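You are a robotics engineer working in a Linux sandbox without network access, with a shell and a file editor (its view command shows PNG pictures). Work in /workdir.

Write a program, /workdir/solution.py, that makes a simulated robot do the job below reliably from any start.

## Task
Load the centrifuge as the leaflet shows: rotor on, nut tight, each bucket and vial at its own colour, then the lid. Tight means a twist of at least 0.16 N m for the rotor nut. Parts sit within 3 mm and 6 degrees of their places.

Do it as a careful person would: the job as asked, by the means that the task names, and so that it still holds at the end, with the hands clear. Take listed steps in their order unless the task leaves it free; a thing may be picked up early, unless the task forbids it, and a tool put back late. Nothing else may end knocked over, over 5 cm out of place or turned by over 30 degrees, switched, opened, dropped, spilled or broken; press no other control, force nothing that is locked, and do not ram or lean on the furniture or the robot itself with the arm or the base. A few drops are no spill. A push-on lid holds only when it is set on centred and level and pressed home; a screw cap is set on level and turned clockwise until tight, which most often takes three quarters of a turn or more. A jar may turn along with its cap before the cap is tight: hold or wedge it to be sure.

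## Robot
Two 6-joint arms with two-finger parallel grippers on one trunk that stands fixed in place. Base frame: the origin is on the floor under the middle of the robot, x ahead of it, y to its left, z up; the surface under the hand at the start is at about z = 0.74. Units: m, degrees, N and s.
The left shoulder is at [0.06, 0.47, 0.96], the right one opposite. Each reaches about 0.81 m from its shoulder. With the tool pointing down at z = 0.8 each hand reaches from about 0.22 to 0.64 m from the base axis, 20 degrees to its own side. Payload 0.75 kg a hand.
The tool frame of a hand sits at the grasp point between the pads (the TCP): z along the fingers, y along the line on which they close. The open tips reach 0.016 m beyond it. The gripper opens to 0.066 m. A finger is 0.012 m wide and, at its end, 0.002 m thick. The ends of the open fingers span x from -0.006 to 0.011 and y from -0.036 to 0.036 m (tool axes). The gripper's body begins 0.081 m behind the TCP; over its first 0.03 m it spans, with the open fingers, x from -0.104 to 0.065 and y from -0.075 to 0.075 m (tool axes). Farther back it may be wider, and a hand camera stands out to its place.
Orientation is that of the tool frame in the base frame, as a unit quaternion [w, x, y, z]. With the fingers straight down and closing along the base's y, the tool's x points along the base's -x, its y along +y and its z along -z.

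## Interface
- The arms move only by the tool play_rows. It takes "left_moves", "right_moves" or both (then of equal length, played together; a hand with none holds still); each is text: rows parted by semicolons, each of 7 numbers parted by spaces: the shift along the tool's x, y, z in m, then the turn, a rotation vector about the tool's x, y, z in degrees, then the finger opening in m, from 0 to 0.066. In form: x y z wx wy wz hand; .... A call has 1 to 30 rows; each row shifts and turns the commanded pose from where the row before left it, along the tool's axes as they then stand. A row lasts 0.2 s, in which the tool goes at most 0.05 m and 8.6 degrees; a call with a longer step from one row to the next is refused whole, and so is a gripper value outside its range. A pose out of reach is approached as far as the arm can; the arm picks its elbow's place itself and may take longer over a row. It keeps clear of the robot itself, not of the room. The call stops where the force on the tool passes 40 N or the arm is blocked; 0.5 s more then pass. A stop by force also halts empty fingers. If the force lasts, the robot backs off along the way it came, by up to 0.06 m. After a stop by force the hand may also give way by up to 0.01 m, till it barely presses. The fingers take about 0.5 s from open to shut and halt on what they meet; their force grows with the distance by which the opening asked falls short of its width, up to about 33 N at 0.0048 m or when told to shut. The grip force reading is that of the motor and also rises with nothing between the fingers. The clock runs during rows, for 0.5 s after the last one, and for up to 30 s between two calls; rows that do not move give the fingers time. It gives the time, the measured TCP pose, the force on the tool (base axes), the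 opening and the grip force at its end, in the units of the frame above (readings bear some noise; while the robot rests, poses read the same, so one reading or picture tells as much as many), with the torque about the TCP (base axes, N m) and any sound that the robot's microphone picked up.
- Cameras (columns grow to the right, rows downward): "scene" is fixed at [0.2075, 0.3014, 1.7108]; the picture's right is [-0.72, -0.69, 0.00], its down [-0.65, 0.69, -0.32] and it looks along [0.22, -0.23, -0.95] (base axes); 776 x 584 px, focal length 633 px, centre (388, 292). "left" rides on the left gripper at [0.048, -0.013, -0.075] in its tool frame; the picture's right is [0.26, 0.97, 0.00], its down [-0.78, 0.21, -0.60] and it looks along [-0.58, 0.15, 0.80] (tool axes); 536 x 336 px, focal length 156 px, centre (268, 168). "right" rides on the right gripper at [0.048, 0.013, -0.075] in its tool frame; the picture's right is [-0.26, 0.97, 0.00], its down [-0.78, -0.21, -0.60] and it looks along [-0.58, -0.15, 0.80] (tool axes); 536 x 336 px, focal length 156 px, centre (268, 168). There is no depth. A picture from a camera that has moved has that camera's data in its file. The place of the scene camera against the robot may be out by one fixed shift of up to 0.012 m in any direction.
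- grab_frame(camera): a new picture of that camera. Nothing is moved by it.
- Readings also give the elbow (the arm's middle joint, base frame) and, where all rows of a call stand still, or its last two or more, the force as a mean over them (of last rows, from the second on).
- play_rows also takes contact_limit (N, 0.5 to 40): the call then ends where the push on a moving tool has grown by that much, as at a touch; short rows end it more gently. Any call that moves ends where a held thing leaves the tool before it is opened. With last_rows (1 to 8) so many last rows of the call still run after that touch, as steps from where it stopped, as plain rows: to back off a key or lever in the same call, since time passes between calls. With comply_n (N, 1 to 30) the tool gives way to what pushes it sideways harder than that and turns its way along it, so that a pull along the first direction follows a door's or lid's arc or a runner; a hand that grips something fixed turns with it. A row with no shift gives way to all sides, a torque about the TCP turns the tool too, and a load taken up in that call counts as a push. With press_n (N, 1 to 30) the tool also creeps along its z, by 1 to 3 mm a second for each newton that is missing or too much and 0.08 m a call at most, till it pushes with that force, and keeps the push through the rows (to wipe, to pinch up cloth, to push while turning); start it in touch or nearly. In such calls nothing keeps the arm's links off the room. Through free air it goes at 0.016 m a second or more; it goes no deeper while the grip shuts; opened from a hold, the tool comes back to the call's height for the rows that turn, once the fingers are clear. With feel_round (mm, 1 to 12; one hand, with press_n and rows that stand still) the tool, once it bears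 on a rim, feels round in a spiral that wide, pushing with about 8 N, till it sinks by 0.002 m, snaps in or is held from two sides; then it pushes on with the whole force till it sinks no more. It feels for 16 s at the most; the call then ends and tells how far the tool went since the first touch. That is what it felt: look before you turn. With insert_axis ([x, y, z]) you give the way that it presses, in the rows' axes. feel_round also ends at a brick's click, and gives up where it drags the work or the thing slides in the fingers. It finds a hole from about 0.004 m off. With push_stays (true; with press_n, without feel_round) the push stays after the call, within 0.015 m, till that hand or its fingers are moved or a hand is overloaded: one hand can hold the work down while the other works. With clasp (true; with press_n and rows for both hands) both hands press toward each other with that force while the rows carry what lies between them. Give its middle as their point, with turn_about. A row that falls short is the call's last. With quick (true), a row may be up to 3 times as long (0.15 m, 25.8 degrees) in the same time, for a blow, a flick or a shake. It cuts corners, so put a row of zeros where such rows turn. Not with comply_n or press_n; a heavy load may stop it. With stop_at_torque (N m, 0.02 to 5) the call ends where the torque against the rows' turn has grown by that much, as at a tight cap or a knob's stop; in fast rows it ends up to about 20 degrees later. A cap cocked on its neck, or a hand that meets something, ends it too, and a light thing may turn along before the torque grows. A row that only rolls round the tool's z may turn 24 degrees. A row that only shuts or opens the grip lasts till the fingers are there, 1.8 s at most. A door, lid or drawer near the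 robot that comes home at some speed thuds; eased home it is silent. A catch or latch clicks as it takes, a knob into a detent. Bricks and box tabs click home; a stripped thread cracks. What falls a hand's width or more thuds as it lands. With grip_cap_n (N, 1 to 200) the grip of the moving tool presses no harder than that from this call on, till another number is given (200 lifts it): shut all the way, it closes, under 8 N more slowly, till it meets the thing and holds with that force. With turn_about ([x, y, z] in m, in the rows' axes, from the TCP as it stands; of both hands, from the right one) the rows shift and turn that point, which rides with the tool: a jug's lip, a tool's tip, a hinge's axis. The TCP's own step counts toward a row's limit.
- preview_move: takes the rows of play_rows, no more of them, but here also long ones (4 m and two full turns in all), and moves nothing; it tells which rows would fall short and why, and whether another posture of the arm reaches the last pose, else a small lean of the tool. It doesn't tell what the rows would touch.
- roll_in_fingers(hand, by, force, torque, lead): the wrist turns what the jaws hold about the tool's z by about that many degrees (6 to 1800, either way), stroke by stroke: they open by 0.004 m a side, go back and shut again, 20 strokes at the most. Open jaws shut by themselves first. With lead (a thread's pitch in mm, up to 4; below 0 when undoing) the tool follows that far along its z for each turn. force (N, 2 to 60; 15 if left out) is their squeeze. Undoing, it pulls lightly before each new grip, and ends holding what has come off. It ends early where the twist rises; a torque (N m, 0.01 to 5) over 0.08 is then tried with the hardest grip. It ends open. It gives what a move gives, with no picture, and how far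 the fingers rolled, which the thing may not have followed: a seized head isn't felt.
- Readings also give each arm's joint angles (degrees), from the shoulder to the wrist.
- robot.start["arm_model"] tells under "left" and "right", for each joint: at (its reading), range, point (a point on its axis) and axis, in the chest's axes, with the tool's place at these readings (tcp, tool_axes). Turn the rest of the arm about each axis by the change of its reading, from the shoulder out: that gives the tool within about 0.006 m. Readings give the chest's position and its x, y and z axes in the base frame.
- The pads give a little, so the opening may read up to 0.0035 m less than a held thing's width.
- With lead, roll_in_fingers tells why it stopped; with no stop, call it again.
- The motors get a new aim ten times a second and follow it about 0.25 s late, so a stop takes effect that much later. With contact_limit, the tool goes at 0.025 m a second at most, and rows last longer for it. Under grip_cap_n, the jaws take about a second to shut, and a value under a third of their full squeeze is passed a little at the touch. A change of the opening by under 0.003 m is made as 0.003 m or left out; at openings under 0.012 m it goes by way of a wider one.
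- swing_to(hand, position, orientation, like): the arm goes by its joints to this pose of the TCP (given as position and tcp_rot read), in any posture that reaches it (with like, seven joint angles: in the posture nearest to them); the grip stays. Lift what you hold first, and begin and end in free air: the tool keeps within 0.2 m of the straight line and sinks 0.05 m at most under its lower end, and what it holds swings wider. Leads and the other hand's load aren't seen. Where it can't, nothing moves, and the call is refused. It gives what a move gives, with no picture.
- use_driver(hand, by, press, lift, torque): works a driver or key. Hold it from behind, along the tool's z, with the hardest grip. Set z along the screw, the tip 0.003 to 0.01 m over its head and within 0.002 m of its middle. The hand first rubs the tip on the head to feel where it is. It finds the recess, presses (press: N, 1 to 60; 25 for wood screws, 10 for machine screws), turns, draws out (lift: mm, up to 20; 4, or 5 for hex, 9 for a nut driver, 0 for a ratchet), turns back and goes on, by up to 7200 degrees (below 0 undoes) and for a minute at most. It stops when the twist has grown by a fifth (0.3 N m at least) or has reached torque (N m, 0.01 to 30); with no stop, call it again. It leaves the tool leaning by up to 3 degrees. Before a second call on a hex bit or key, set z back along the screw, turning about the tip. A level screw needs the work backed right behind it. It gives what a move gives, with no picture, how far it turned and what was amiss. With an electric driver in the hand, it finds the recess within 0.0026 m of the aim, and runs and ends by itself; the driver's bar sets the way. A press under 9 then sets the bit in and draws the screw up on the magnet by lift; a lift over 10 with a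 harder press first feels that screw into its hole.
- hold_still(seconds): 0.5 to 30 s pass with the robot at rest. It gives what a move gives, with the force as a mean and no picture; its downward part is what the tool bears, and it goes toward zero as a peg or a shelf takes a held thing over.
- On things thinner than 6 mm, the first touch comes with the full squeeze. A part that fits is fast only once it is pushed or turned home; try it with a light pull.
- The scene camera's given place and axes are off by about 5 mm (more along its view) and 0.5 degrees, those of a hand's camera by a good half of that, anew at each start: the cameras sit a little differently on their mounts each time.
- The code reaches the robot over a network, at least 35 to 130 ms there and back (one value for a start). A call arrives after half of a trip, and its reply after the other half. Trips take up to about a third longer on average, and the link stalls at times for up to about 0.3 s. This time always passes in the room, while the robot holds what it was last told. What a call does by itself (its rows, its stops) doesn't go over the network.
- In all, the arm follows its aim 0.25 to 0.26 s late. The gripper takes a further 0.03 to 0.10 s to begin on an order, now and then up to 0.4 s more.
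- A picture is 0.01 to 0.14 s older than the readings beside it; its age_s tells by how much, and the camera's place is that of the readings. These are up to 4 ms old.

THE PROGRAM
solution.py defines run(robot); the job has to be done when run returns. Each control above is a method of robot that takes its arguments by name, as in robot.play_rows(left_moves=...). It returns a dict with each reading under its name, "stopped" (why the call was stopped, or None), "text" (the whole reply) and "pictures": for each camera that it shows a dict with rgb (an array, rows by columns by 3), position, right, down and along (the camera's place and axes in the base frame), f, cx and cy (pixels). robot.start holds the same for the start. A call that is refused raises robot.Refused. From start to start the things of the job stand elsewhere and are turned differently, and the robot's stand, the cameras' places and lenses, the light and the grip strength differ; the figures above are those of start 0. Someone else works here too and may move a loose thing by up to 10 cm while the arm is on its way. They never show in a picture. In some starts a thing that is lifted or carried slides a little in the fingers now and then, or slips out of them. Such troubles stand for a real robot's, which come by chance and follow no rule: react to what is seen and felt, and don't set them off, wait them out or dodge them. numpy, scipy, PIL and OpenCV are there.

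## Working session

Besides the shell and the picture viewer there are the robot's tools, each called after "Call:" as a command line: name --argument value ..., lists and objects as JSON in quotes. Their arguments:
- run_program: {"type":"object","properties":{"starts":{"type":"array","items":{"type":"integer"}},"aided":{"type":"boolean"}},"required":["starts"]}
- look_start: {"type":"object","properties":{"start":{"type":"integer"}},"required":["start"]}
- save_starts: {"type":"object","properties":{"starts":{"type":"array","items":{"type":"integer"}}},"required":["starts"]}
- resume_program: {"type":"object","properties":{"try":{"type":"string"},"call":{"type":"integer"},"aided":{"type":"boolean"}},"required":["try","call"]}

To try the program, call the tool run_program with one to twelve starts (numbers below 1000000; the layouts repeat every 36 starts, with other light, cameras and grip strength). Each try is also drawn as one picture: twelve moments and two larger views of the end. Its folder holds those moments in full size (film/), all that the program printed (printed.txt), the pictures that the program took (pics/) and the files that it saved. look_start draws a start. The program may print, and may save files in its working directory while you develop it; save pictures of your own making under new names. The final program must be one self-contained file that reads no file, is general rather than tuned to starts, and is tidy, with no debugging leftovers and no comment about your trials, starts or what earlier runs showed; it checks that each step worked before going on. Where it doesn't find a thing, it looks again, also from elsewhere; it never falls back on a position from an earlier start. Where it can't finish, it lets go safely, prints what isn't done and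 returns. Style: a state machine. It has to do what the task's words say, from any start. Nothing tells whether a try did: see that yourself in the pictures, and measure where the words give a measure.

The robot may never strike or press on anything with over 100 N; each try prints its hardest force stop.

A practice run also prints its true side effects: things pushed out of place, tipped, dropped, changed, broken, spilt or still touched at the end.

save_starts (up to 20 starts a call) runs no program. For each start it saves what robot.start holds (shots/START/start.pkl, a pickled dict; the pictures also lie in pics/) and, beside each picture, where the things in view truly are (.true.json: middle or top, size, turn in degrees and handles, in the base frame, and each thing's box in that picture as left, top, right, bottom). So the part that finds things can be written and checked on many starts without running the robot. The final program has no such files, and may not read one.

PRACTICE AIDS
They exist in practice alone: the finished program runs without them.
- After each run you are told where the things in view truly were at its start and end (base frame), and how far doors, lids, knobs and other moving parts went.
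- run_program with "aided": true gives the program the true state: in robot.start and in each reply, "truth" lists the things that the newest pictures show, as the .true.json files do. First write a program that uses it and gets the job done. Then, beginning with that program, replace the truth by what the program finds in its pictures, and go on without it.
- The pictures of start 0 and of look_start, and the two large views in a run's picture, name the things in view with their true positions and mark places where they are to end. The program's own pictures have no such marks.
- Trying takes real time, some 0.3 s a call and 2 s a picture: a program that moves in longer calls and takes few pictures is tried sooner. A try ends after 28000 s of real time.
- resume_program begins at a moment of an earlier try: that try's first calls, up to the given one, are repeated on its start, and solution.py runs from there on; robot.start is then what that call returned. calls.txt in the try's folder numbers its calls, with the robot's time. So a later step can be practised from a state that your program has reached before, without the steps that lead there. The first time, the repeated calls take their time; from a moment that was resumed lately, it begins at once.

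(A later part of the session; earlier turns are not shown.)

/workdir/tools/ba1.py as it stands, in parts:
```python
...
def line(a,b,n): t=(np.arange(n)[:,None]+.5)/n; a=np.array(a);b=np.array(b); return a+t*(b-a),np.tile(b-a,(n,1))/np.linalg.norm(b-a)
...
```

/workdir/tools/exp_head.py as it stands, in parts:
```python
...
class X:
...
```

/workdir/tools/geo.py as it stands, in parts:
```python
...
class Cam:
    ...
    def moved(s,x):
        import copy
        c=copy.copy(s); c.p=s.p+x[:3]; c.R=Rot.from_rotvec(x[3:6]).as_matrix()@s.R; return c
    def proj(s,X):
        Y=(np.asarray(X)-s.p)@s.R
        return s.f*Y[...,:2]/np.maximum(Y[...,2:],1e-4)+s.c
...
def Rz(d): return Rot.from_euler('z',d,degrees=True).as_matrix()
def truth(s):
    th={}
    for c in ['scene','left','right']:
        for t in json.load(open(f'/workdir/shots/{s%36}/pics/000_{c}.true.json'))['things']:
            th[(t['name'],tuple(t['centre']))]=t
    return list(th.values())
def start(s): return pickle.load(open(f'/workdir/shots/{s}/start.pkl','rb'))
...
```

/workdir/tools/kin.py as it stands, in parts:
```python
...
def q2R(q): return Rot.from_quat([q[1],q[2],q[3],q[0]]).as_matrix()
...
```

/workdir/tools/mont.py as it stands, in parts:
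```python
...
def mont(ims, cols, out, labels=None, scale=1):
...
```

View /workdir/view/a.png

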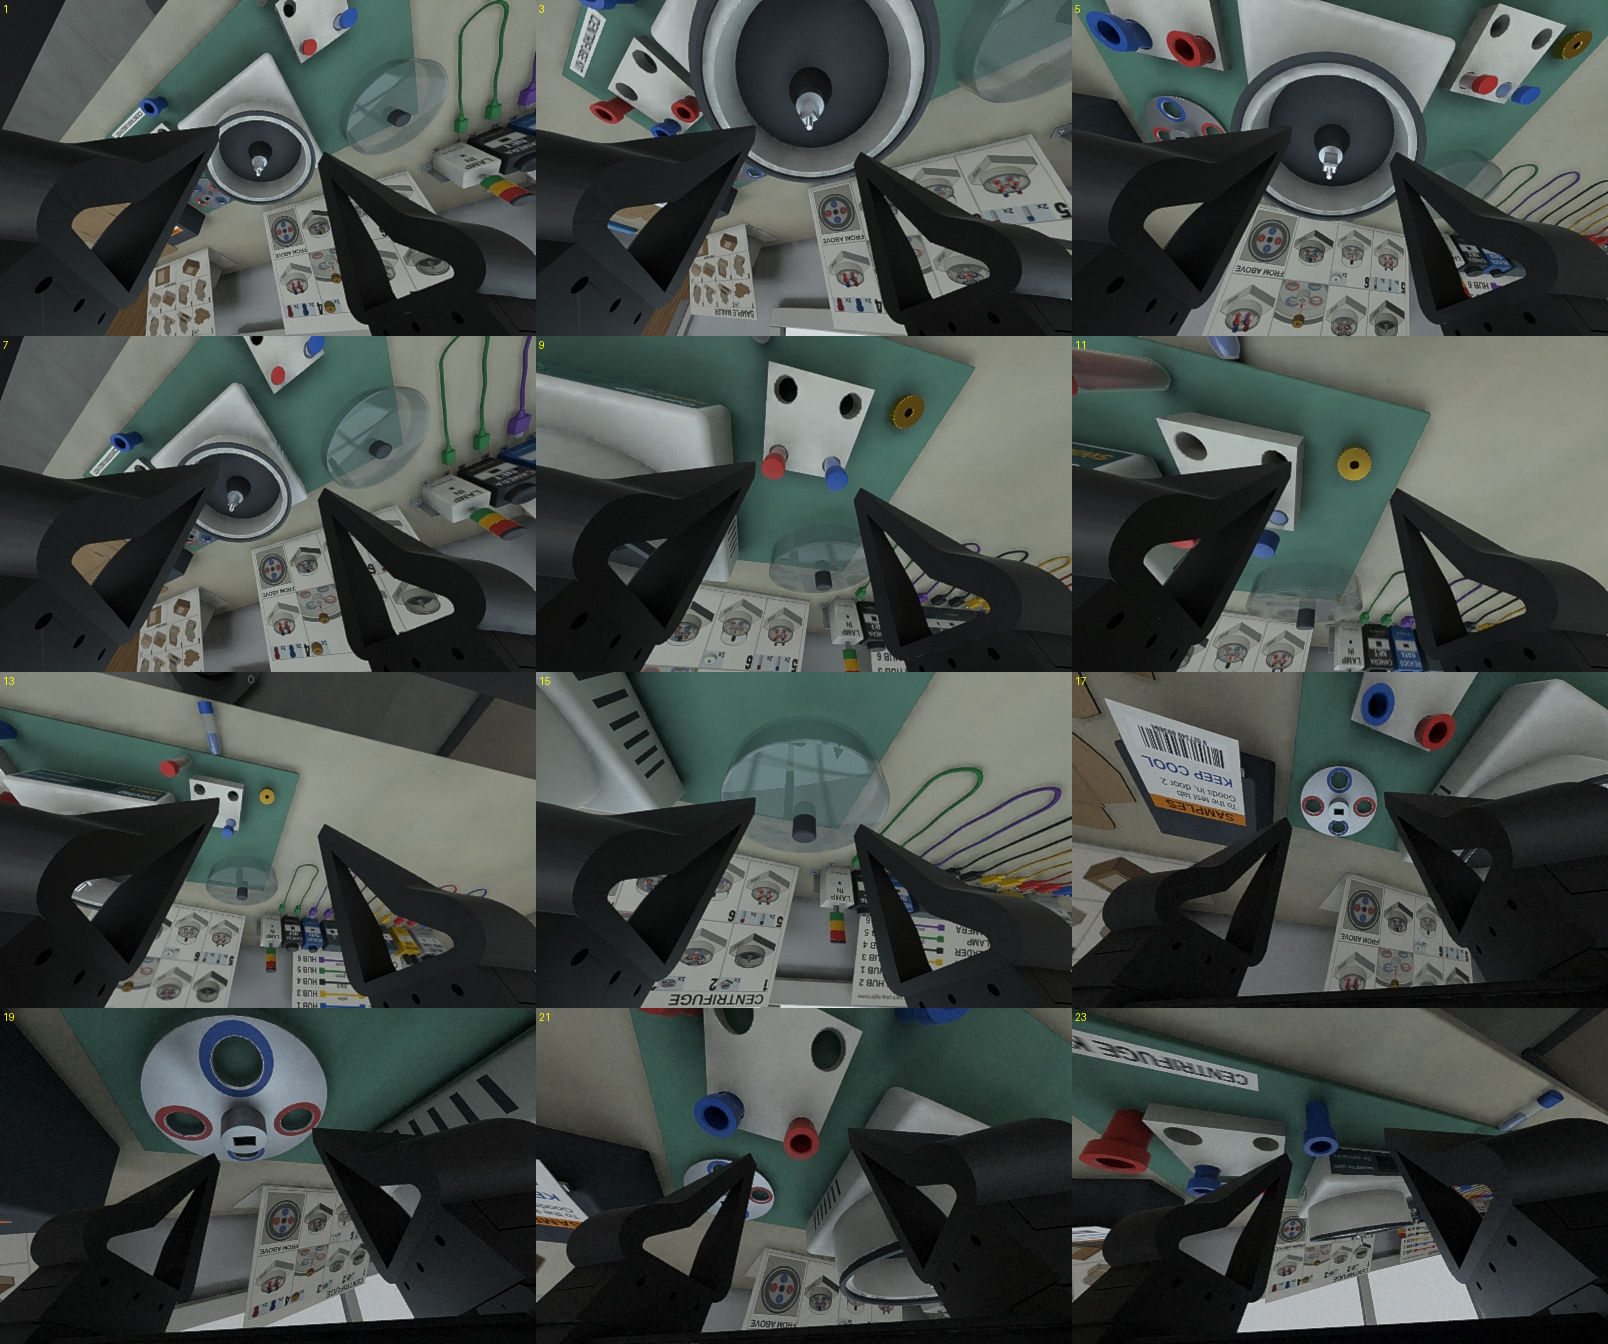

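```bash
cd /workdir && cat > /tmp/v.py <<'E'
import sys; sys.path.insert(0,'tools')
from geo import *
st=start(0)
for j in st['arm_model']['left']['joints'] if 'joints' in st['arm_model']['left'] else [st['arm_model']['left']]: print(j)
from collections import defaultdict
D=defaultdict(list)
for s in range(36):
    T=truth(s); b=[t for t in T if 'kit' in t['name']][0]; R=Rz(b['yaw']+90); B=np.r_[b['centre'][:2],.75]
    for t in T:
        c=(np.array(t['centre'])-B)@R
        D[t['name']].append(np.r_[c,t.get('foot_top_z',[0,t.get('top_z',0)])[1]-.75,t['centre'][:2]])
for k,v in D.items():
    v=np.array(v)*1000; print('%-22s'%k,len(v),v.min(0).round(),v.max(0).round())
E
python /tmp/v.py
```

```text
{'at': [27.65, 4.25, 0.0, 90.82, -0.14, 85.8, 27.51], 'range': [[-175.0, 175.0], [-104.0, 70.0], [0.0, 0.0], [2.0, 178.0], [-175.0, 175.0], [-105.0, 126.0], [-175.0, 175.0]], 'point': [[0.06, 0.47, -0.048], [0.06, 0.47, 0.0], [0.06, 0.47, 0.0], [0.1323, 0.4321, 0.2948], [0.3087, 0.3397, 0.2771], [0.397, 0.2934, 0.2683], [0.3957, 0.2944, 0.1635]], 'axis': [[0.0, 0.0, -1.0], [0.4641, 0.8858, 0.0], [0.0, 0.0, 0.0], [0.4641, 0.8858, 0.0], [-0.8823, 0.4623, 0.0884], [0.4643, 0.8857, 0.0024], [0.0124, -0.0092, 0.9999]], 'slides': [False, False, False, False, False, False, False], 'tcp': [0.3946, 0.2953, 0.0685], 'tool_axes': [[-0.9999, 0.0018, 0.0116], [0.0019, 1.0, 0.0092], [-0.0116, 0.0092, -0.9999]]}Traceback (most recent call last):
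  File "/tmp/v.py", line 8, in <module>
    T=truth(s); b=[t for t in T if 'kit' in t['name']][0]; R=Rz(b['yaw']+90); B=np.r_[b['centre'][:2],.75]
                  ~~~~~~~~~~~~~~~~~~~~~~~~~~~~~~~~~~~~^^^
IndexError: list index out of range
```

```bash
cd /workdir && cat > /tmp/v.py <<'E'
import sys; sys.path.insert(0,'tools')
from geo import *
from collections import defaultdict
D=defaultdict(list)
for s in range(36):
    T=truth(s); b=[t for t in T if 'white centri' in t['name']][0]; R=Rz(b['yaw']+90); B=np.r_[b['centre'][:2],.75]-R@[.0225,0,0]
    if not [t for t in T if 'kit' in t['name']]: print(s,[t['name'] for t in T])
    for t in T:
        c=(np.array(t['centre'])-B)@R
        D[t['name']].append(np.r_[c,t.get('foot_top_z',[0,t.get('top_z',0)])[1]-.75,t['centre'][:2]])
for k,v in D.items():
    v=np.array(v)*1000; print('%-22s'%k,len(v),v.min(0).round(),v.max(0).round())
E
python /tmp/v.py
```

```text
18 ['white centrifuge', 'rotor', 'red bucket', 'red vial', 'red bucket', 'red vial', 'blue bucket', 'blue vial', 'blue bucket', 'blue vial', 'centrifuge lid', 'rotor nut', 'brown mailer left outer wall', 'brown mailer', 'brown mailer left back ear', 'brown mailer back wall']
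white centrifuge       36 [  22.   -0.   64.  128.  452. -151.] [ 23.   0.  64. 128. 610. 194.]
rotor                  36 [  74. -227.   12.   24.  531. -377.] [ 147. -176.   12.   24.  679.   -5.]
red bucket             72 [-202. -343.    3.   22.  263. -444.] [   4. -155.   23.   46.  561.   34.]
red vial               72 [-190.  103.   -2.   12.  260.  -38.] [ -7. 183.  30.  60. 516. 342.]
blue bucket            72 [-192. -339.    3.   21.  266. -391.] [-16. -98.  23.  46. 562.  59.]
blue vial              72 [-225.  157.   -2.   10.  263.   48.] [-13. 296.  30.  60. 522. 441.]
centrifuge lid         36 [ 62. 203.  26.  57. 484.  81.] [161. 257.  28.  69. 649. 406.]
rotor nut              36 [-173.  241.   -2.    6.  265.  113.] [-48. 315.   8.  21. 446. 458.]
green kit board        35 [  -1.   -1.    8.   26.  430. -151.] [  1.   1.   8.  26. 587. 194.]
green lead             11 [ 87. 351.  -7.  -2. 539. 295.] [172. 399.  -7.  -2. 639. 545.]
sample label           30 [  20. -429.   65.   66.  486. -535.] [ 122. -380.   65.   66.  586. -235.]
label feeder           15 [  58. -429.   27.   65.  521. -485.] [ 157. -379.   27.   65.  571. -235.]
brown mailer left inner wall 6 [ -32. -503.   -9. -750.  415. -431.] [  12. -481.   -9. -750.  415. -381.]
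brown mailer left outer wall 1 [-117. -546.   -9. -750.  365. -400.] [-117. -546.   -9. -750.  365. -400.]
brown mailer           1 [-129. -685.   -9.   -7.  365. -540.] [-129. -685.   -9.   -7.  365. -540.]
brown mailer left back ear 1 [ -20. -559.   -9. -750.  462. -405.] [ -20. -559.   -9. -750.  462. -405.]
brown mailer back wall 1 [ -31. -694.   -9. -750.  463. -540.] [ -31. -694.   -9. -750.  463. -540.]
```

```bash
mkdir -p /workdir/src && cd /workdir && cat > src/10_geometry.py <<'E'
"""Load the centrifuge as its leaflet shows: rotor, nut, buckets, vials, lid.

Everything is reckoned in the frame of the kit board (x away from the robot, y to
the left, z up from its top face), in metres and radians. Each picture is placed in
that frame by fitting the kit's known edges, which also calibrates the soft arms.
"""
import itertools
from collections import namedtuple

import cv2
import numpy as np
from scipy.ndimage import map_coordinates

DEG = np.pi / 180
EX, EY, EZ = np.eye(3)


# ---------------------------------------------------------------- geometry

def norm(v):
    return np.linalg.norm(v, axis=-1)


def unit(v):
    return v / np.maximum(norm(v), 1e-12)[..., None]


def wrap(angle, period=2 * np.pi):
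    return (angle + period / 2) % period - period / 2


def rot(vector):
    return cv2.Rodrigues(np.asarray(vector, float))[0]


def rotvec(R):
    """Rotation vector of a matrix, exact for tiny angles too."""
    v = np.array([R[2, 1] - R[1, 2], R[0, 2] - R[2, 0], R[1, 0] - R[0, 1]]) / 2
    angle = np.arctan2(norm(v), (np.trace(R) - 1) / 2)
    return unit(v) * angle if angle < 3 else cv2.Rodrigues(np.array(R))[0].ravel()


def ry(a):
    c, s = np.cos(a), np.sin(a)
    return np.array([[c, 0, s], [0, 1, 0], [-s, 0, c]])


def rz(a):
    c, s = np.cos(a), np.sin(a)
    return np.array([[c, -s, 0], [s, c, 0], [0, 0, 1]])


def between(a, b):
    """The smallest rotation that takes direction a to direction b."""
    axis = np.cross(a, b)
    return rot(unit(axis) * np.arctan2(norm(axis), a @ b))


def pose(p=(0, 0, 0), R=np.eye(3)):
    T = np.eye(4)
    T[:3, :3], T[:3, 3] = R, p
    return T


def inverse(T):
    return pose(-T[:3, :3].T @ T[:3, 3], T[:3, :3].T)


def outer(T, X):
    """Points of frame T, given in the frame that holds T."""
    return np.asarray(X) @ T[:3, :3].T + T[:3, 3]


def inner(T, X):
    """Points of the frame that holds T, given in frame T."""
    return (X - T[:3, 3]) @ T[:3, :3]


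def nudged(T, step):
    """T shifted by step[:3] and turned about its own origin by step[3:]."""
    return pose(T[:3, 3] + step[:3], rot(step[3:]) @ T[:3, :3])


def shifted(T, shift):
    return pose(T[:3, 3] + shift, T[:3, :3])


def turned(T, point, R):
    """T turned by R about a point."""
    return pose(point + R @ (T[:3, 3] - point), R @ T[:3, :3])


def gap(A, B):
    """The step that nudges A to B."""
    return np.r_[B[:3, 3] - A[:3, 3], rotvec(B[:3, :3] @ A[:3, :3].T)]


def tilt(T):
    return np.arccos(np.clip(T[2, 2], -1, 1))


def heading(T):
    return np.arctan2(T[1, 0], T[0, 0])


def variances(*spreads):
    return np.diag(np.hstack(spreads) ** 2.0)


def slab_span(start, step, low, high):
    """Where the lines start + t * step enter and leave the range from low to high."""
    step = np.where(abs(step) < 1e-12, 1e-12, step)
    a, b = (low - start) / step, (high - start) / step
    return np.minimum(a, b), np.maximum(a, b)


def corner_distance(excess):
    return norm(np.maximum(excess, 0)) + np.minimum(excess.max(-1), 0)


class Box:
    def __init__(self, xs, ys, zs):
        self.low, self.high = np.transpose([xs, ys, zs])

    def distance(self, X):
        return corner_distance(np.maximum(self.low - X, X - self.high))

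    def hides(self, eye, X, reach):
        enter, leave = slab_span(eye, X - eye, self.low, self.high)
        return np.maximum(enter.max(1), 0) < np.minimum(leave.min(1), reach)


class Tube:
    """A cylinder along z, with or without a bore."""

    def __init__(self, radius, bottom, top, bore=0.0, at=(0.0, 0.0)):
        self.radius, self.bottom, self.top, self.bore, self.at = radius, bottom, top, bore, np.array(at)

    def distance(self, X):
        r, z = norm(X[..., :2] - self.at), X[..., 2]
        radial = np.maximum(r - self.radius, self.bore - r) if self.bore else r - self.radius
        return corner_distance(np.stack([radial, np.maximum(self.bottom - z, z - self.top)], -1))

    def hides(self, eye, X, reach):
        start, step = eye[:2] - self.at, X[:, :2] - eye[:2]
        a, b = (step ** 2).sum(1) + 1e-14, step @ start
        root = np.sqrt(np.maximum(b * b - a * (start @ start - (self.radius - 2e-4) ** 2), 0))
        enter, leave = slab_span(eye[2], X[:, 2] - eye[2], self.bottom + 2e-4, self.top - 2e-4)
        enter = np.maximum(np.maximum(enter, (-b - root) / a), 0)
        leave = np.minimum(np.minimum(leave, (-b + root) / a), reach)
        widest = np.maximum(norm(start + enter[:, None] * step), norm(start + leave[:, None] * step))
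        return (enter < leave) & (widest > self.bore + 2e-4)
E
cat > /tmp/v.py <<'E'
import sys; sys.path.insert(0,'tools')
from geo import *
np.set_printoptions(precision=2,suppress=True,linewidth=220)
for s in range(0,36,2):
    T=truth(s); st=start(s); c=Cam(st['pictures']['scene'])
    b=[t for t in T if 'white centri' in t['name']][0]; R=Rz(b['yaw']+90); B=np.r_[b['centre'][:2],.75]-R@[.0225,0,0]
    I=cv2.GaussianBlur(c.rgb,(0,0),1.5).astype(float)
    def col(P): 
        u=c.proj(np.array(P)@R.T+B).round().astype(int); return np.median(I[np.clip(u[:,1],0,583),np.clip(u[:,0],0,775)],0).round().astype(int)
    g=col([(-.12,v,0) for v in np.linspace(-.05,.08,9)]); t=col([(.19,v,-.01) for v in np.linspace(-.3,.3,19)]); w=col([(-.075,v,.055) for v in np.linspace(-.07,.07,9)])
    f=c.rgb.astype(float); n=np.median(abs(f-cv2.medianBlur(c.rgb,3)).mean(2))
    print(s,'green',g,'table',t,'white',w,'noise',round(n,2),'p50/p90',[ (np.percentile(p['rgb'].mean(2),[50,90]).round()) for p in st['pictures'].values()])
E
python /tmp/v.py
```

```text
0 green [63 91 82] table [142 145 134] white [157 163 160] noise 1.0 p50/p90 [array([ 85., 150.]), array([ 68., 116.]), array([ 94., 150.])]
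2 green [64 88 76] table [168 169 158] white [154 152 148] noise 0.67 p50/p90 [array([100., 169.]), array([ 81., 154.]), array([ 70., 169.])]
4 green [52 74 62] table [115 114  98] white [121 122 112] noise 0.33 p50/p90 [array([ 72., 141.]), array([ 81., 136.]), array([ 62., 136.])]
6 green [67 96 80] table [151 156 140] white [165 167 154] noise 0.67 p50/p90 [array([ 99., 183.]), array([104., 173.]), array([ 93., 169.])]
8 green [67 68 66] table [137 131 115] white [67 68 68] noise 1.0 p50/p90 [array([ 88., 174.]), array([ 85., 157.]), array([ 78., 151.])]
10 green [39 45 40] table [172 169 151] white [183 182 172] noise 0.67 p50/p90 [array([101., 184.]), array([116., 193.]), array([103., 201.])]
12 green [53 78 71] table [108 110 101] white [141 148 147] noise 0.67 p50/p90 [array([ 83., 129.]), array([ 76., 142.]), array([ 74., 134.])]
14 green [57 76 67] table [150 151 132] white [53 55 51] noise 0.67 p50/p90 [array([ 98., 171.]), array([102., 163.]), array([ 81., 150.])]
16 green [54 74 64] table [153 148 134] white [130 127 122] noise 0.67 p50/p90 [array([ 90., 149.]), array([ 52., 135.]), array([ 95., 162.])]
18 green [ 73 104  95] table [141 142 132] white [195 198 200] noise 0.33 p50/p90 [array([ 97., 169.]), array([104., 165.]), array([ 98., 178.])]
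20 green [42 49 51] table [116 116 108] white [104 104 103] noise 0.33 p50/p90 [array([ 73., 131.]), array([ 76., 123.]), array([ 66., 128.])]
22 green [58 79 69] table [146 141 125] white [154 151 143] noise 0.67 p50/p90 [array([107., 156.]), array([ 84., 167.]), array([ 73., 149.])]
24 green [61 61 59] table [140 138 122] white [154 154 145] noise 1.0 p50/p90 [array([ 91., 162.]), array([100., 157.]), array([ 88., 157.])]
26 green [54 58 61] table [180 188 177] white [135 137 130] noise 0.33 p50/p90 [array([116., 194.]), array([ 94., 154.]), array([ 90., 164.])]
28 green [ 73 101  87] table [142 141 123] white [155 163 167] noise 1.33 p50/p90 [array([ 94., 167.]), array([ 79., 148.]), array([ 76., 140.])]
30 green [60 79 67] table [164 157 142] white [154 147 139] noise 0.67 p50/p90 [array([ 97., 155.]), array([ 67., 167.]), array([ 71., 162.])]
32 green [64 79 66] table [155 139 122] white [83 76 70] noise 0.33 p50/p90 [array([112., 162.]), array([115., 183.]), array([ 71., 164.])]
34 green [53 56 54] table [142 141 126] white [148 147 138] noise 0.67 p50/p90 [array([ 77., 147.]), array([ 77., 136.]), array([ 95., 154.])]
```

```bash
cd /workdir && cat > /tmp/v.py <<'E'
import sys; sys.path.insert(0,'tools')
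from geo import *; from mont import mont
ims=[];lab=[]
for s in range(1,36,3):
    st=start(s); h='left' if s%2 else 'right'
    ims.append(st['pictures'][h]['rgb']); lab.append(f'{s} {h}')
mont(ims,3,'view/a.png',lab)
E
python /tmp/v.py
```

```text
(no output)
```

View /workdir/view/a.png

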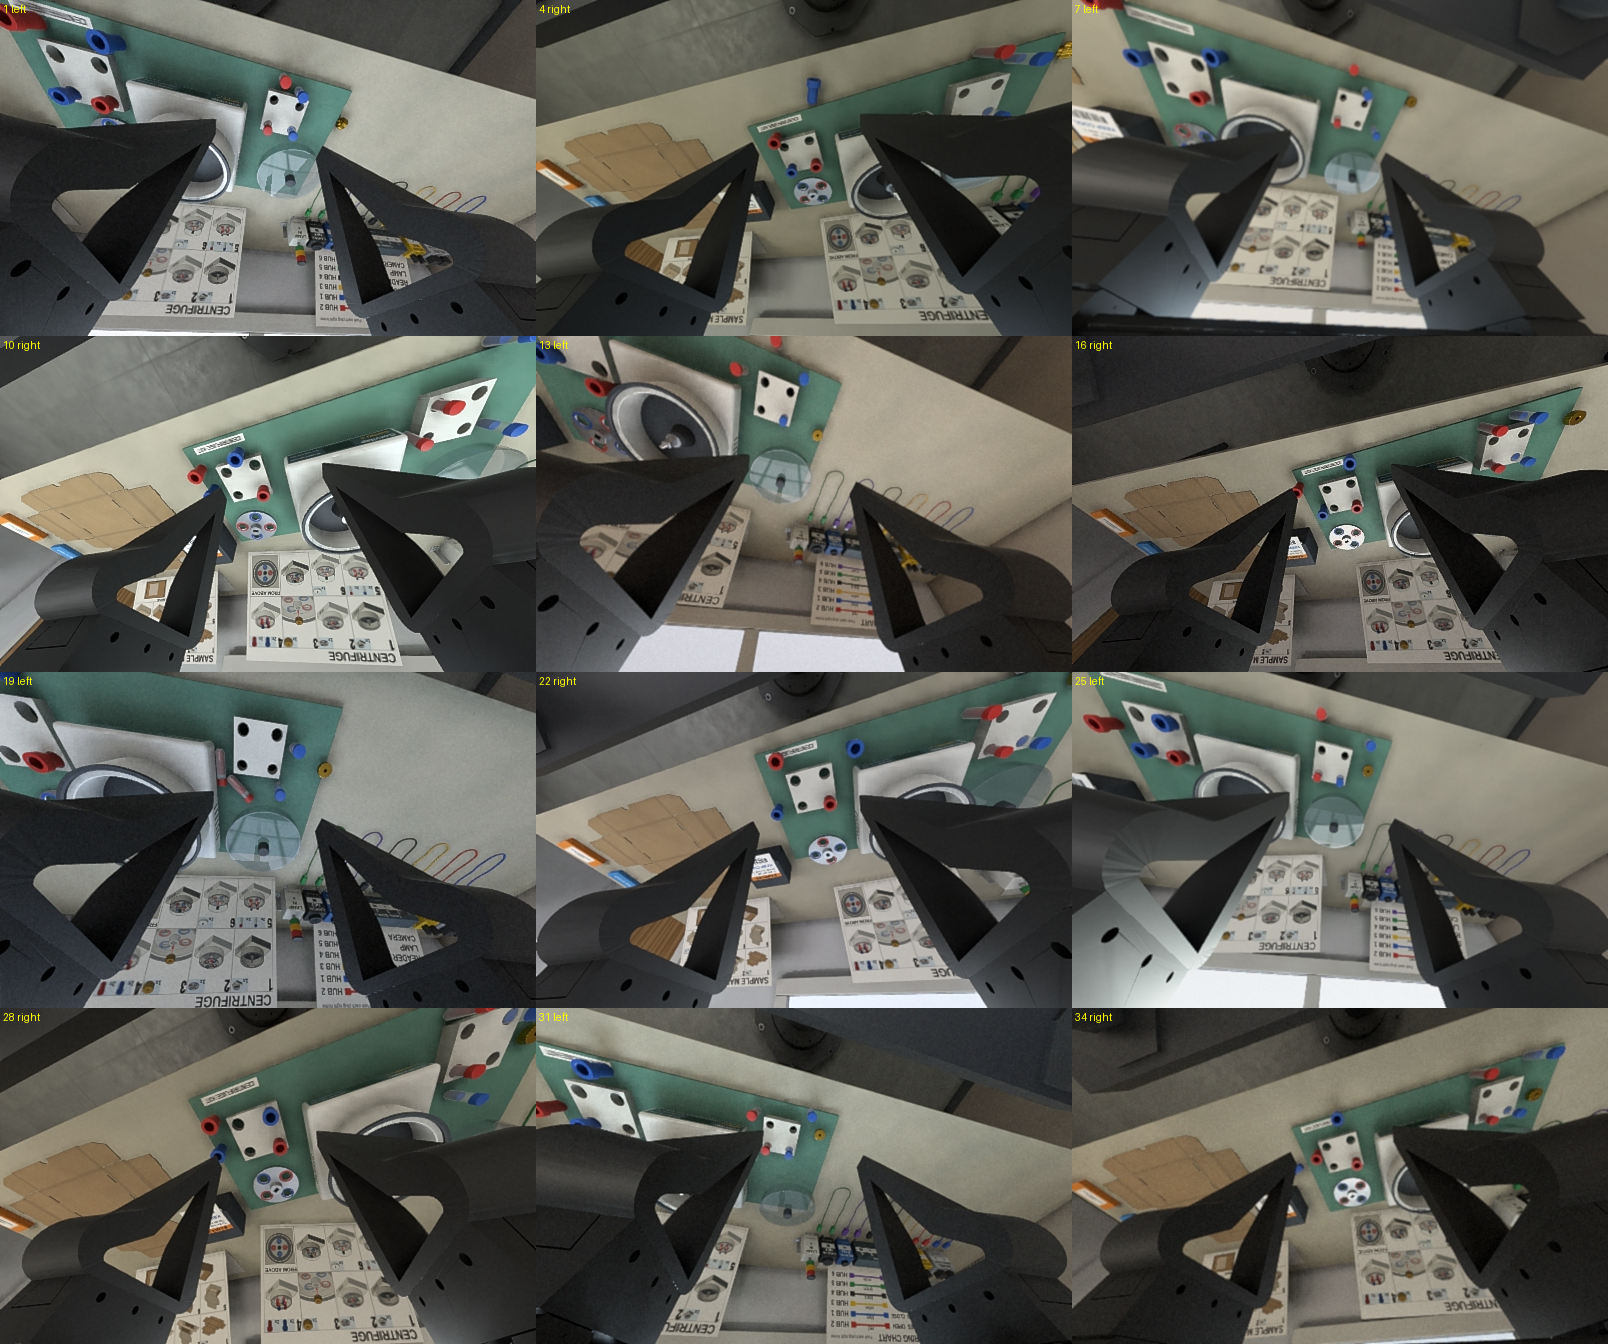

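```bash
cd /workdir && cat > /tmp/v.py <<'E'
import sys; sys.path.insert(0,'tools')
from geo import *; from mont import mont
L=pickle.load(open('runs/006_start11/log.pkl','rb'))
ims=[l['pics']['left']['rgb'] for l in L if 'pics' in l and 'left' in l['pics']][:5]
print([l['r']['left_opening'] for l in L if 'pics' in l and 'left' in l['pics']])
out=[]
for im in ims[:4]:
    g=(255*(im/255.)**.55).astype(np.uint8)
    g=cv2.resize(g[80:300,100:420],None,fx=3,fy=3,interpolation=cv2.INTER_CUBIC)
    for x in range(100,420,20): cv2.line(g,((x-100)*3+1,0),((x-100)*3+1,8),(255,255,0),1); cv2.putText(g,str(x),((x-100)*3-10,20),0,.35,(255,255,0))
    for y in range(80,300,20): cv2.line(g,(0,(y-80)*3+1),(8,(y-80)*3+1),(255,255,0),1); cv2.putText(g,str(y),(10,(y-80)*3+5),0,.35,(255,255,0))
    out.append(g)
mont(out,2,'view/a.png')
E
python /tmp/v.py
```

```text
[0.066, 0.045, 0.0279, 0.016, 0.0, 0.066, 0.0279, 0.066, 0.0279, 0.066, 0.0279, 0.066, 0.0279]
```

View /workdir/view/a.png

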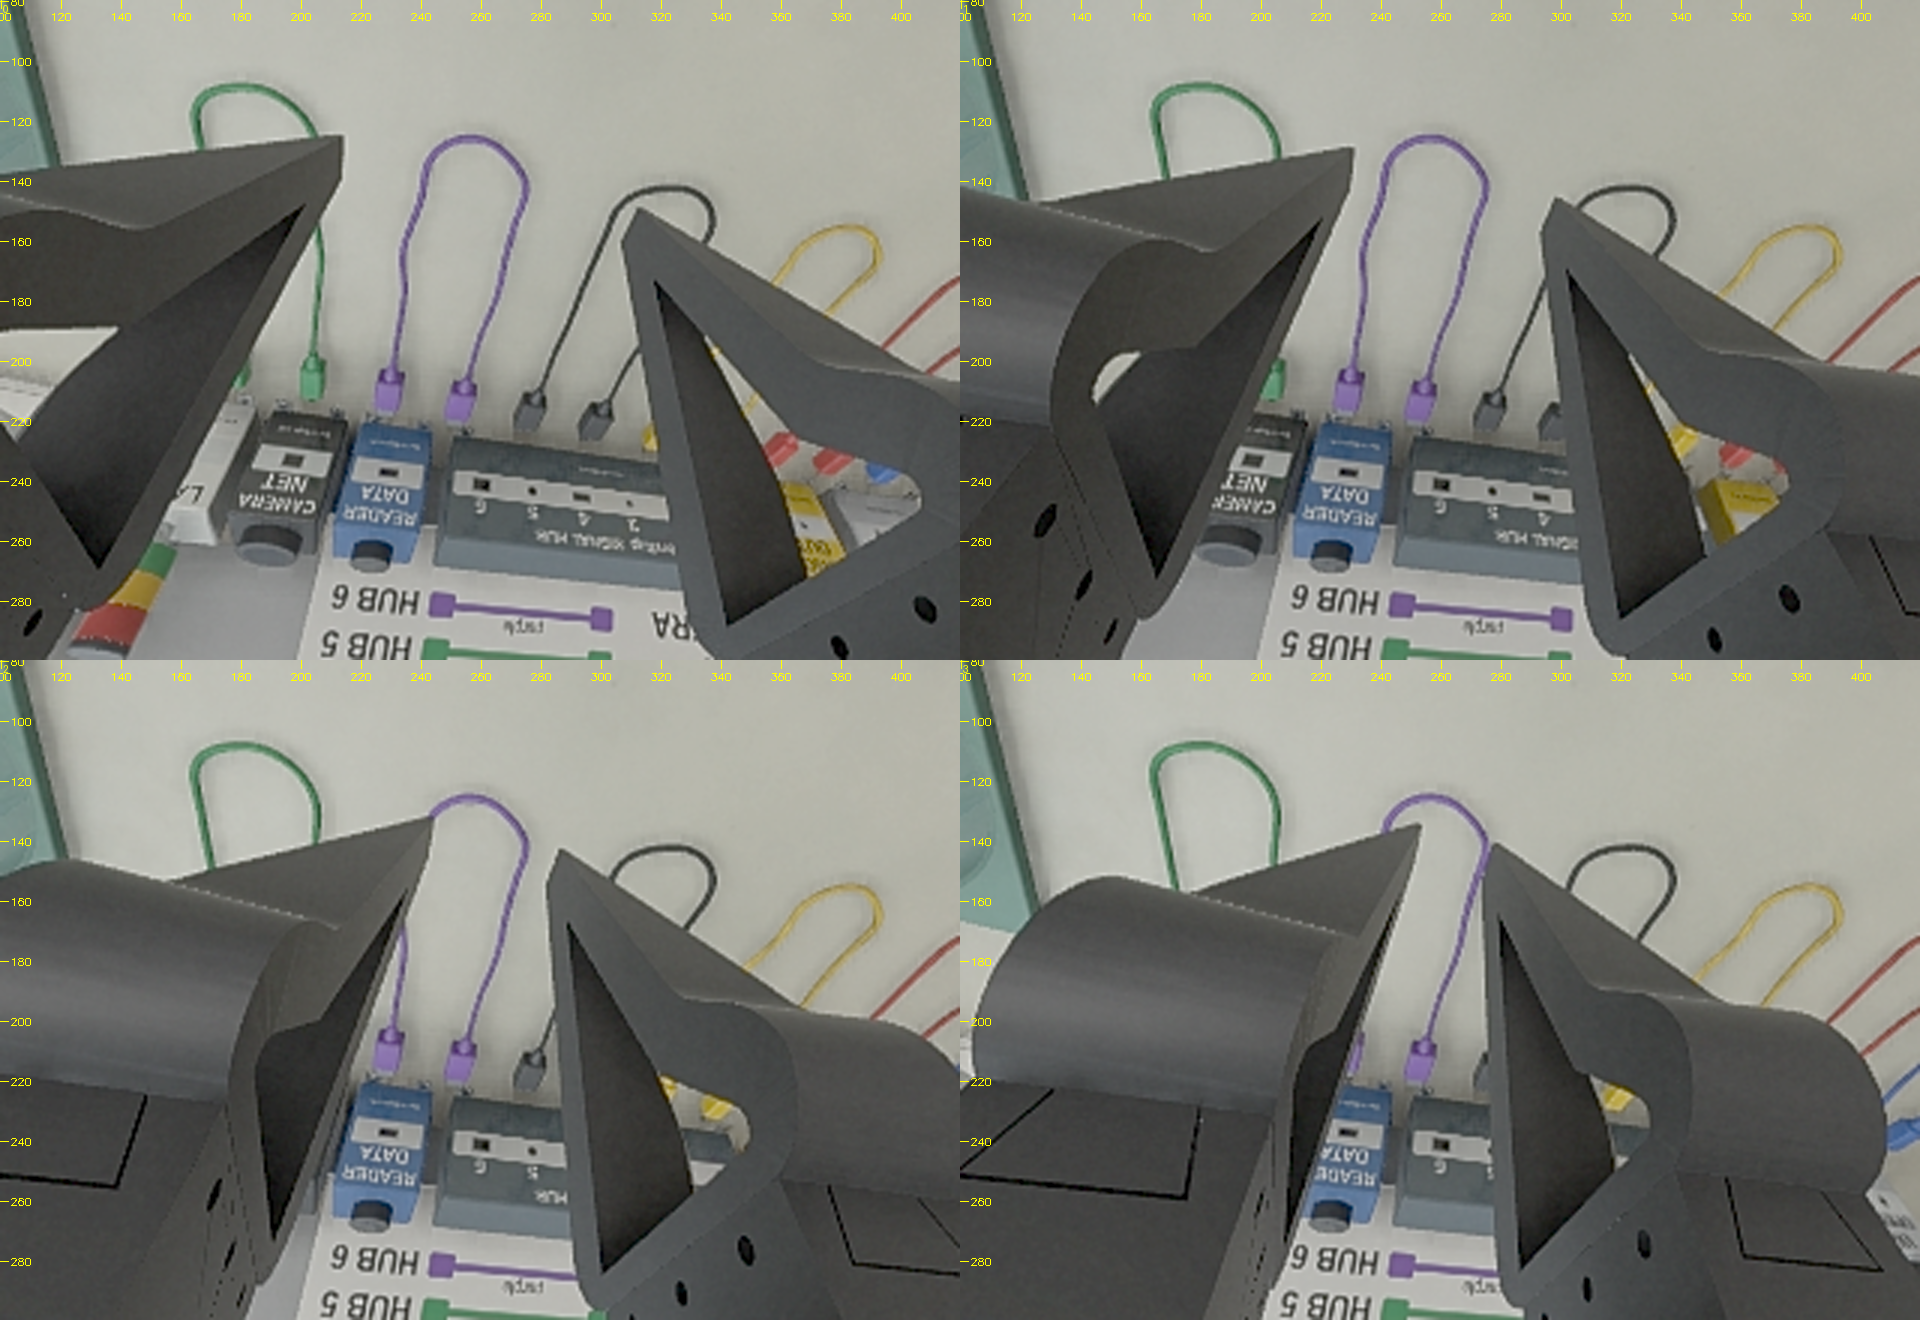

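```bash
cd /workdir && cat > /tmp/v.py <<'E'
import sys; sys.path.insert(0,'tools')
from geo import *; from kin import q2R
from scipy.optimize import least_squares
np.set_printoptions(precision=4,suppress=True)
L=[l for l in pickle.load(open('runs/006_start11/log.pkl','rb')) if 'pics' in l and 'left' in l['pics']]
c=Cam(L[0]['pics']['left']); r=L[0]['r']; R=q2R(r['left_tcp_rot']); p=np.array(r['left_position'])
c.p=R.T@(c.p-p); c.R=R.T@c.R; print(c.p,c.R,c.f)
px=lambda q:np.array([100+(q[0]%960-1)/3,80+(q[1]%660-1)/3])
O={(-.033):dict(A=(342,136),B=(342,175),H=(304,204),K=(100,570),N=(140,229),S=(0,177)),
 .033:dict(A=(637,208),B=(622,243),H=(654,282),K=(728,627),N=(830,365),S=(920,374)),
 -.0225:dict(A=(1353,148),B=(1351,183),H=(1321,219),K=(1158,578),N=(1218,251),S=(1040,203)),
 .0225:dict(A=(1557,198),B=(1541,233),H=(1567,270),K=(1620,619),N=(1715,350),S=(1830,360)),
 -.01395:dict(A=(434,817),B=(429,853),H=(408,887),K=(273,1243),N=(335,930),S=(165,881)),
 .01395:dict(A=(560,850),B=(547,885),H=(567,922),K=(602,1275),N=(685,996),S=(805,1006)),
 .008:dict(A=(1493,843),B=(1484,878),H=(1499,913),K=(1521,1270),N=(1595,985),S=(1752,1000))}
names='ABHKN'
def f(z):
    cc=c.moved(np.r_[0,z[0],0,z[1:4]]); out=[z[1:4]/.005*.5]
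    for y,d in O.items():
        s=np.sign(y)
        for i,n in enumerate(names): out.append(cc.proj([z[5+2*i],y+s*z[4],z[6+2*i]])-px(d[n]))
        a=cc.proj([z[5],y+s*(z[4]+.001),z[6]]); b=cc.proj([z[15],y+s*z[16],-.03]); t=(b-a)/np.linalg.norm(b-a); e=px(d['S'])-a
        out.append([t[0]*e[1]-t[1]*e[0]])
    return np.concatenate(out)
z=least_squares(f,np.r_[0,0,0,0,0,.009,.016,0,.016,0,0,-.01,-.04,.02,-.03,.02,.02],x_scale=.001,loss='soft_l1').x
print(z[:5],z[5:].reshape(-1,2),np.abs(f(z)).round(1))
E
python /tmp/v.py
```

```text
[ 0.0491 -0.0124 -0.0742] [[ 0.2565 -0.7744 -0.5783]
 [ 0.9666  0.206   0.1528]
 [ 0.0008 -0.5982  0.8014]] 156.1
[ 0.0024  0.0056 -0.      0.0087  0.0046] [[-0.0025  0.0344]
 [-0.0136  0.0352]
 [-0.0065  0.0083]
 [-0.015  -0.0538]
 [ 0.0175 -0.037 ]
 [ 0.0149  0.0232]] [0.6 0.  0.9 0.2 0.5 0.2 0.5 0.4 0.6 0.7 1.6 0.1 0.2 1.1 1.6 0.6 2.2 1.6
 1.4 0.9 3.9 0.9 0.8 0.1 1.8 2.2 0.  2.8 0.9 1.  0.7 3.1 0.7 0.7 0.2 0.5
 0.7 0.2 0.3 0.9 0.3 0.  1.6 1.1 0.8 0.2 1.3 4.3 0.3 4.5 0.1 2.8 0.4 5.1
 0.4 3.4 0.3 0.1 1.3 0.  1.2 0.5 0.8 0.1 0.4 0.2 0.3 0.  0.7 3.  0.6 1.9
 0.3 1.5 1.2 2.1 0.3 0.2 0.4 5.5]
```

```bash
cd /workdir && sed -i 's/out=\[z\[1:4\]\/.005\*.5\]/out=[z[1:4]\/.005*.5,[z[4]\/.0005]]/; s/x_scale=.001,loss=.soft_l1.)/x_scale=.001,max_nfev=2000)/' /tmp/v.py && sed -i 's/np.abs(f(z)).round(1))/f(z)[4:].reshape(-1,11).round(1))/' /tmp/v.py && python /tmp/v.py
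```

```text
[ 0.0491 -0.0124 -0.0742] [[ 0.2565 -0.7744 -0.5783]
 [ 0.9666  0.206   0.1528]
 [ 0.0008 -0.5982  0.8014]] 156.1
[ 0.0032  0.0114 -0.      0.0137  0.0041] [[-0.0022  0.0338]
 [-0.0129  0.0341]
 [-0.0057  0.0071]
 [-0.014  -0.0542]
 [ 0.0181 -0.0377]
 [ 0.0147  0.0241]] [[ 1.   0.8  0.4  0.7  0.7  0.6  0.2 -1.9 -1.2 -0.3 -1.5]
 [-1.6 -0.8 -1.9 -1.7 -0.9 -0.9  4.2  1.7  1.5  0.3  2.1]
 [-1.4  0.2 -2.1  1.1 -0.6 -0.6  2.9 -0.8 -1.2  0.1 -1.4]
 [-0.9 -0.4 -0.2 -1.  -0.2 -0.1  1.1  1.6 -1.  -0.1 -1. ]
 [-3.5 -0.1 -3.7  0.2 -2.1 -0.3  5.3  0.4  3.3 -0.3 -1.3]
 [ 1.  -0.2  1.1 -0.6  0.7 -0.1 -1.4  0.7 -1.2 -0.1 -0.4]
 [ 2.6  0.4  1.7  0.2  1.2  1.1 -3.5  0.7 -1.6  0.2 -5.2]]
```

```bash
cd /workdir && sed -i 's/y+s\*z\[4\],z\[6+2\*i\]/y+s*z[17+i],z[6+2*i]/; s/y+s\*(z\[4\]+.001)/y+s*(z[17]+.001)/; s/-.03,.02,.02\]/-.03,.02,.02,0,0,0,0,0]/; s/z\[5:\].reshape(-1,2)/z[5:17].reshape(-1,2),z[17:]/' /tmp/v.py && python /tmp/v.py
```

```text
[ 0.0491 -0.0124 -0.0742] [[ 0.2565 -0.7744 -0.5783]
 [ 0.9666  0.206   0.1528]
 [ 0.0008 -0.5982  0.8014]] 156.1
[ 0.0016 -0.0045  0.      0.0056  0.    ] [[ 0.004   0.0208]
 [-0.0046  0.0197]
 [-0.0023  0.002 ]
 [-0.0215 -0.0518]
 [ 0.0166 -0.036 ]
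 [ 0.0146  0.0245]] [0.0006 0.0002 0.0023 0.0076 0.0055] [[ 0.5  0.6 -0.   0.6  0.3  0.6  0.4 -0.2 -0.3  0.4 -1.2]
 [ 0.4 -0.3  0.3 -1.2  0.1 -0.8 -0.  -0.4 -0.5 -0.6  2.1]
 [ 0.2  0.5 -0.4  1.5  0.4 -0.3 -0.  -0.  -1.5  0.4 -1. ]
 [-0.4 -0.3  0.3 -0.9  0.1 -0.1  0.1  0.2 -1.  -0.5 -0.8]
 [-0.3  0.6 -0.3  1.  -0.2  0.2 -0.1  0.6  2.  -0.3 -0.9]
 [ 0.2 -0.4  0.2 -0.8  0.3 -0.2  0.3 -0.2  0.4 -0.1 -0. ]
 [ 0.8 -0.  -0.2 -0.3  0.3  0.8  0.1  0.2  1.2  0.5 -4.5]]
```

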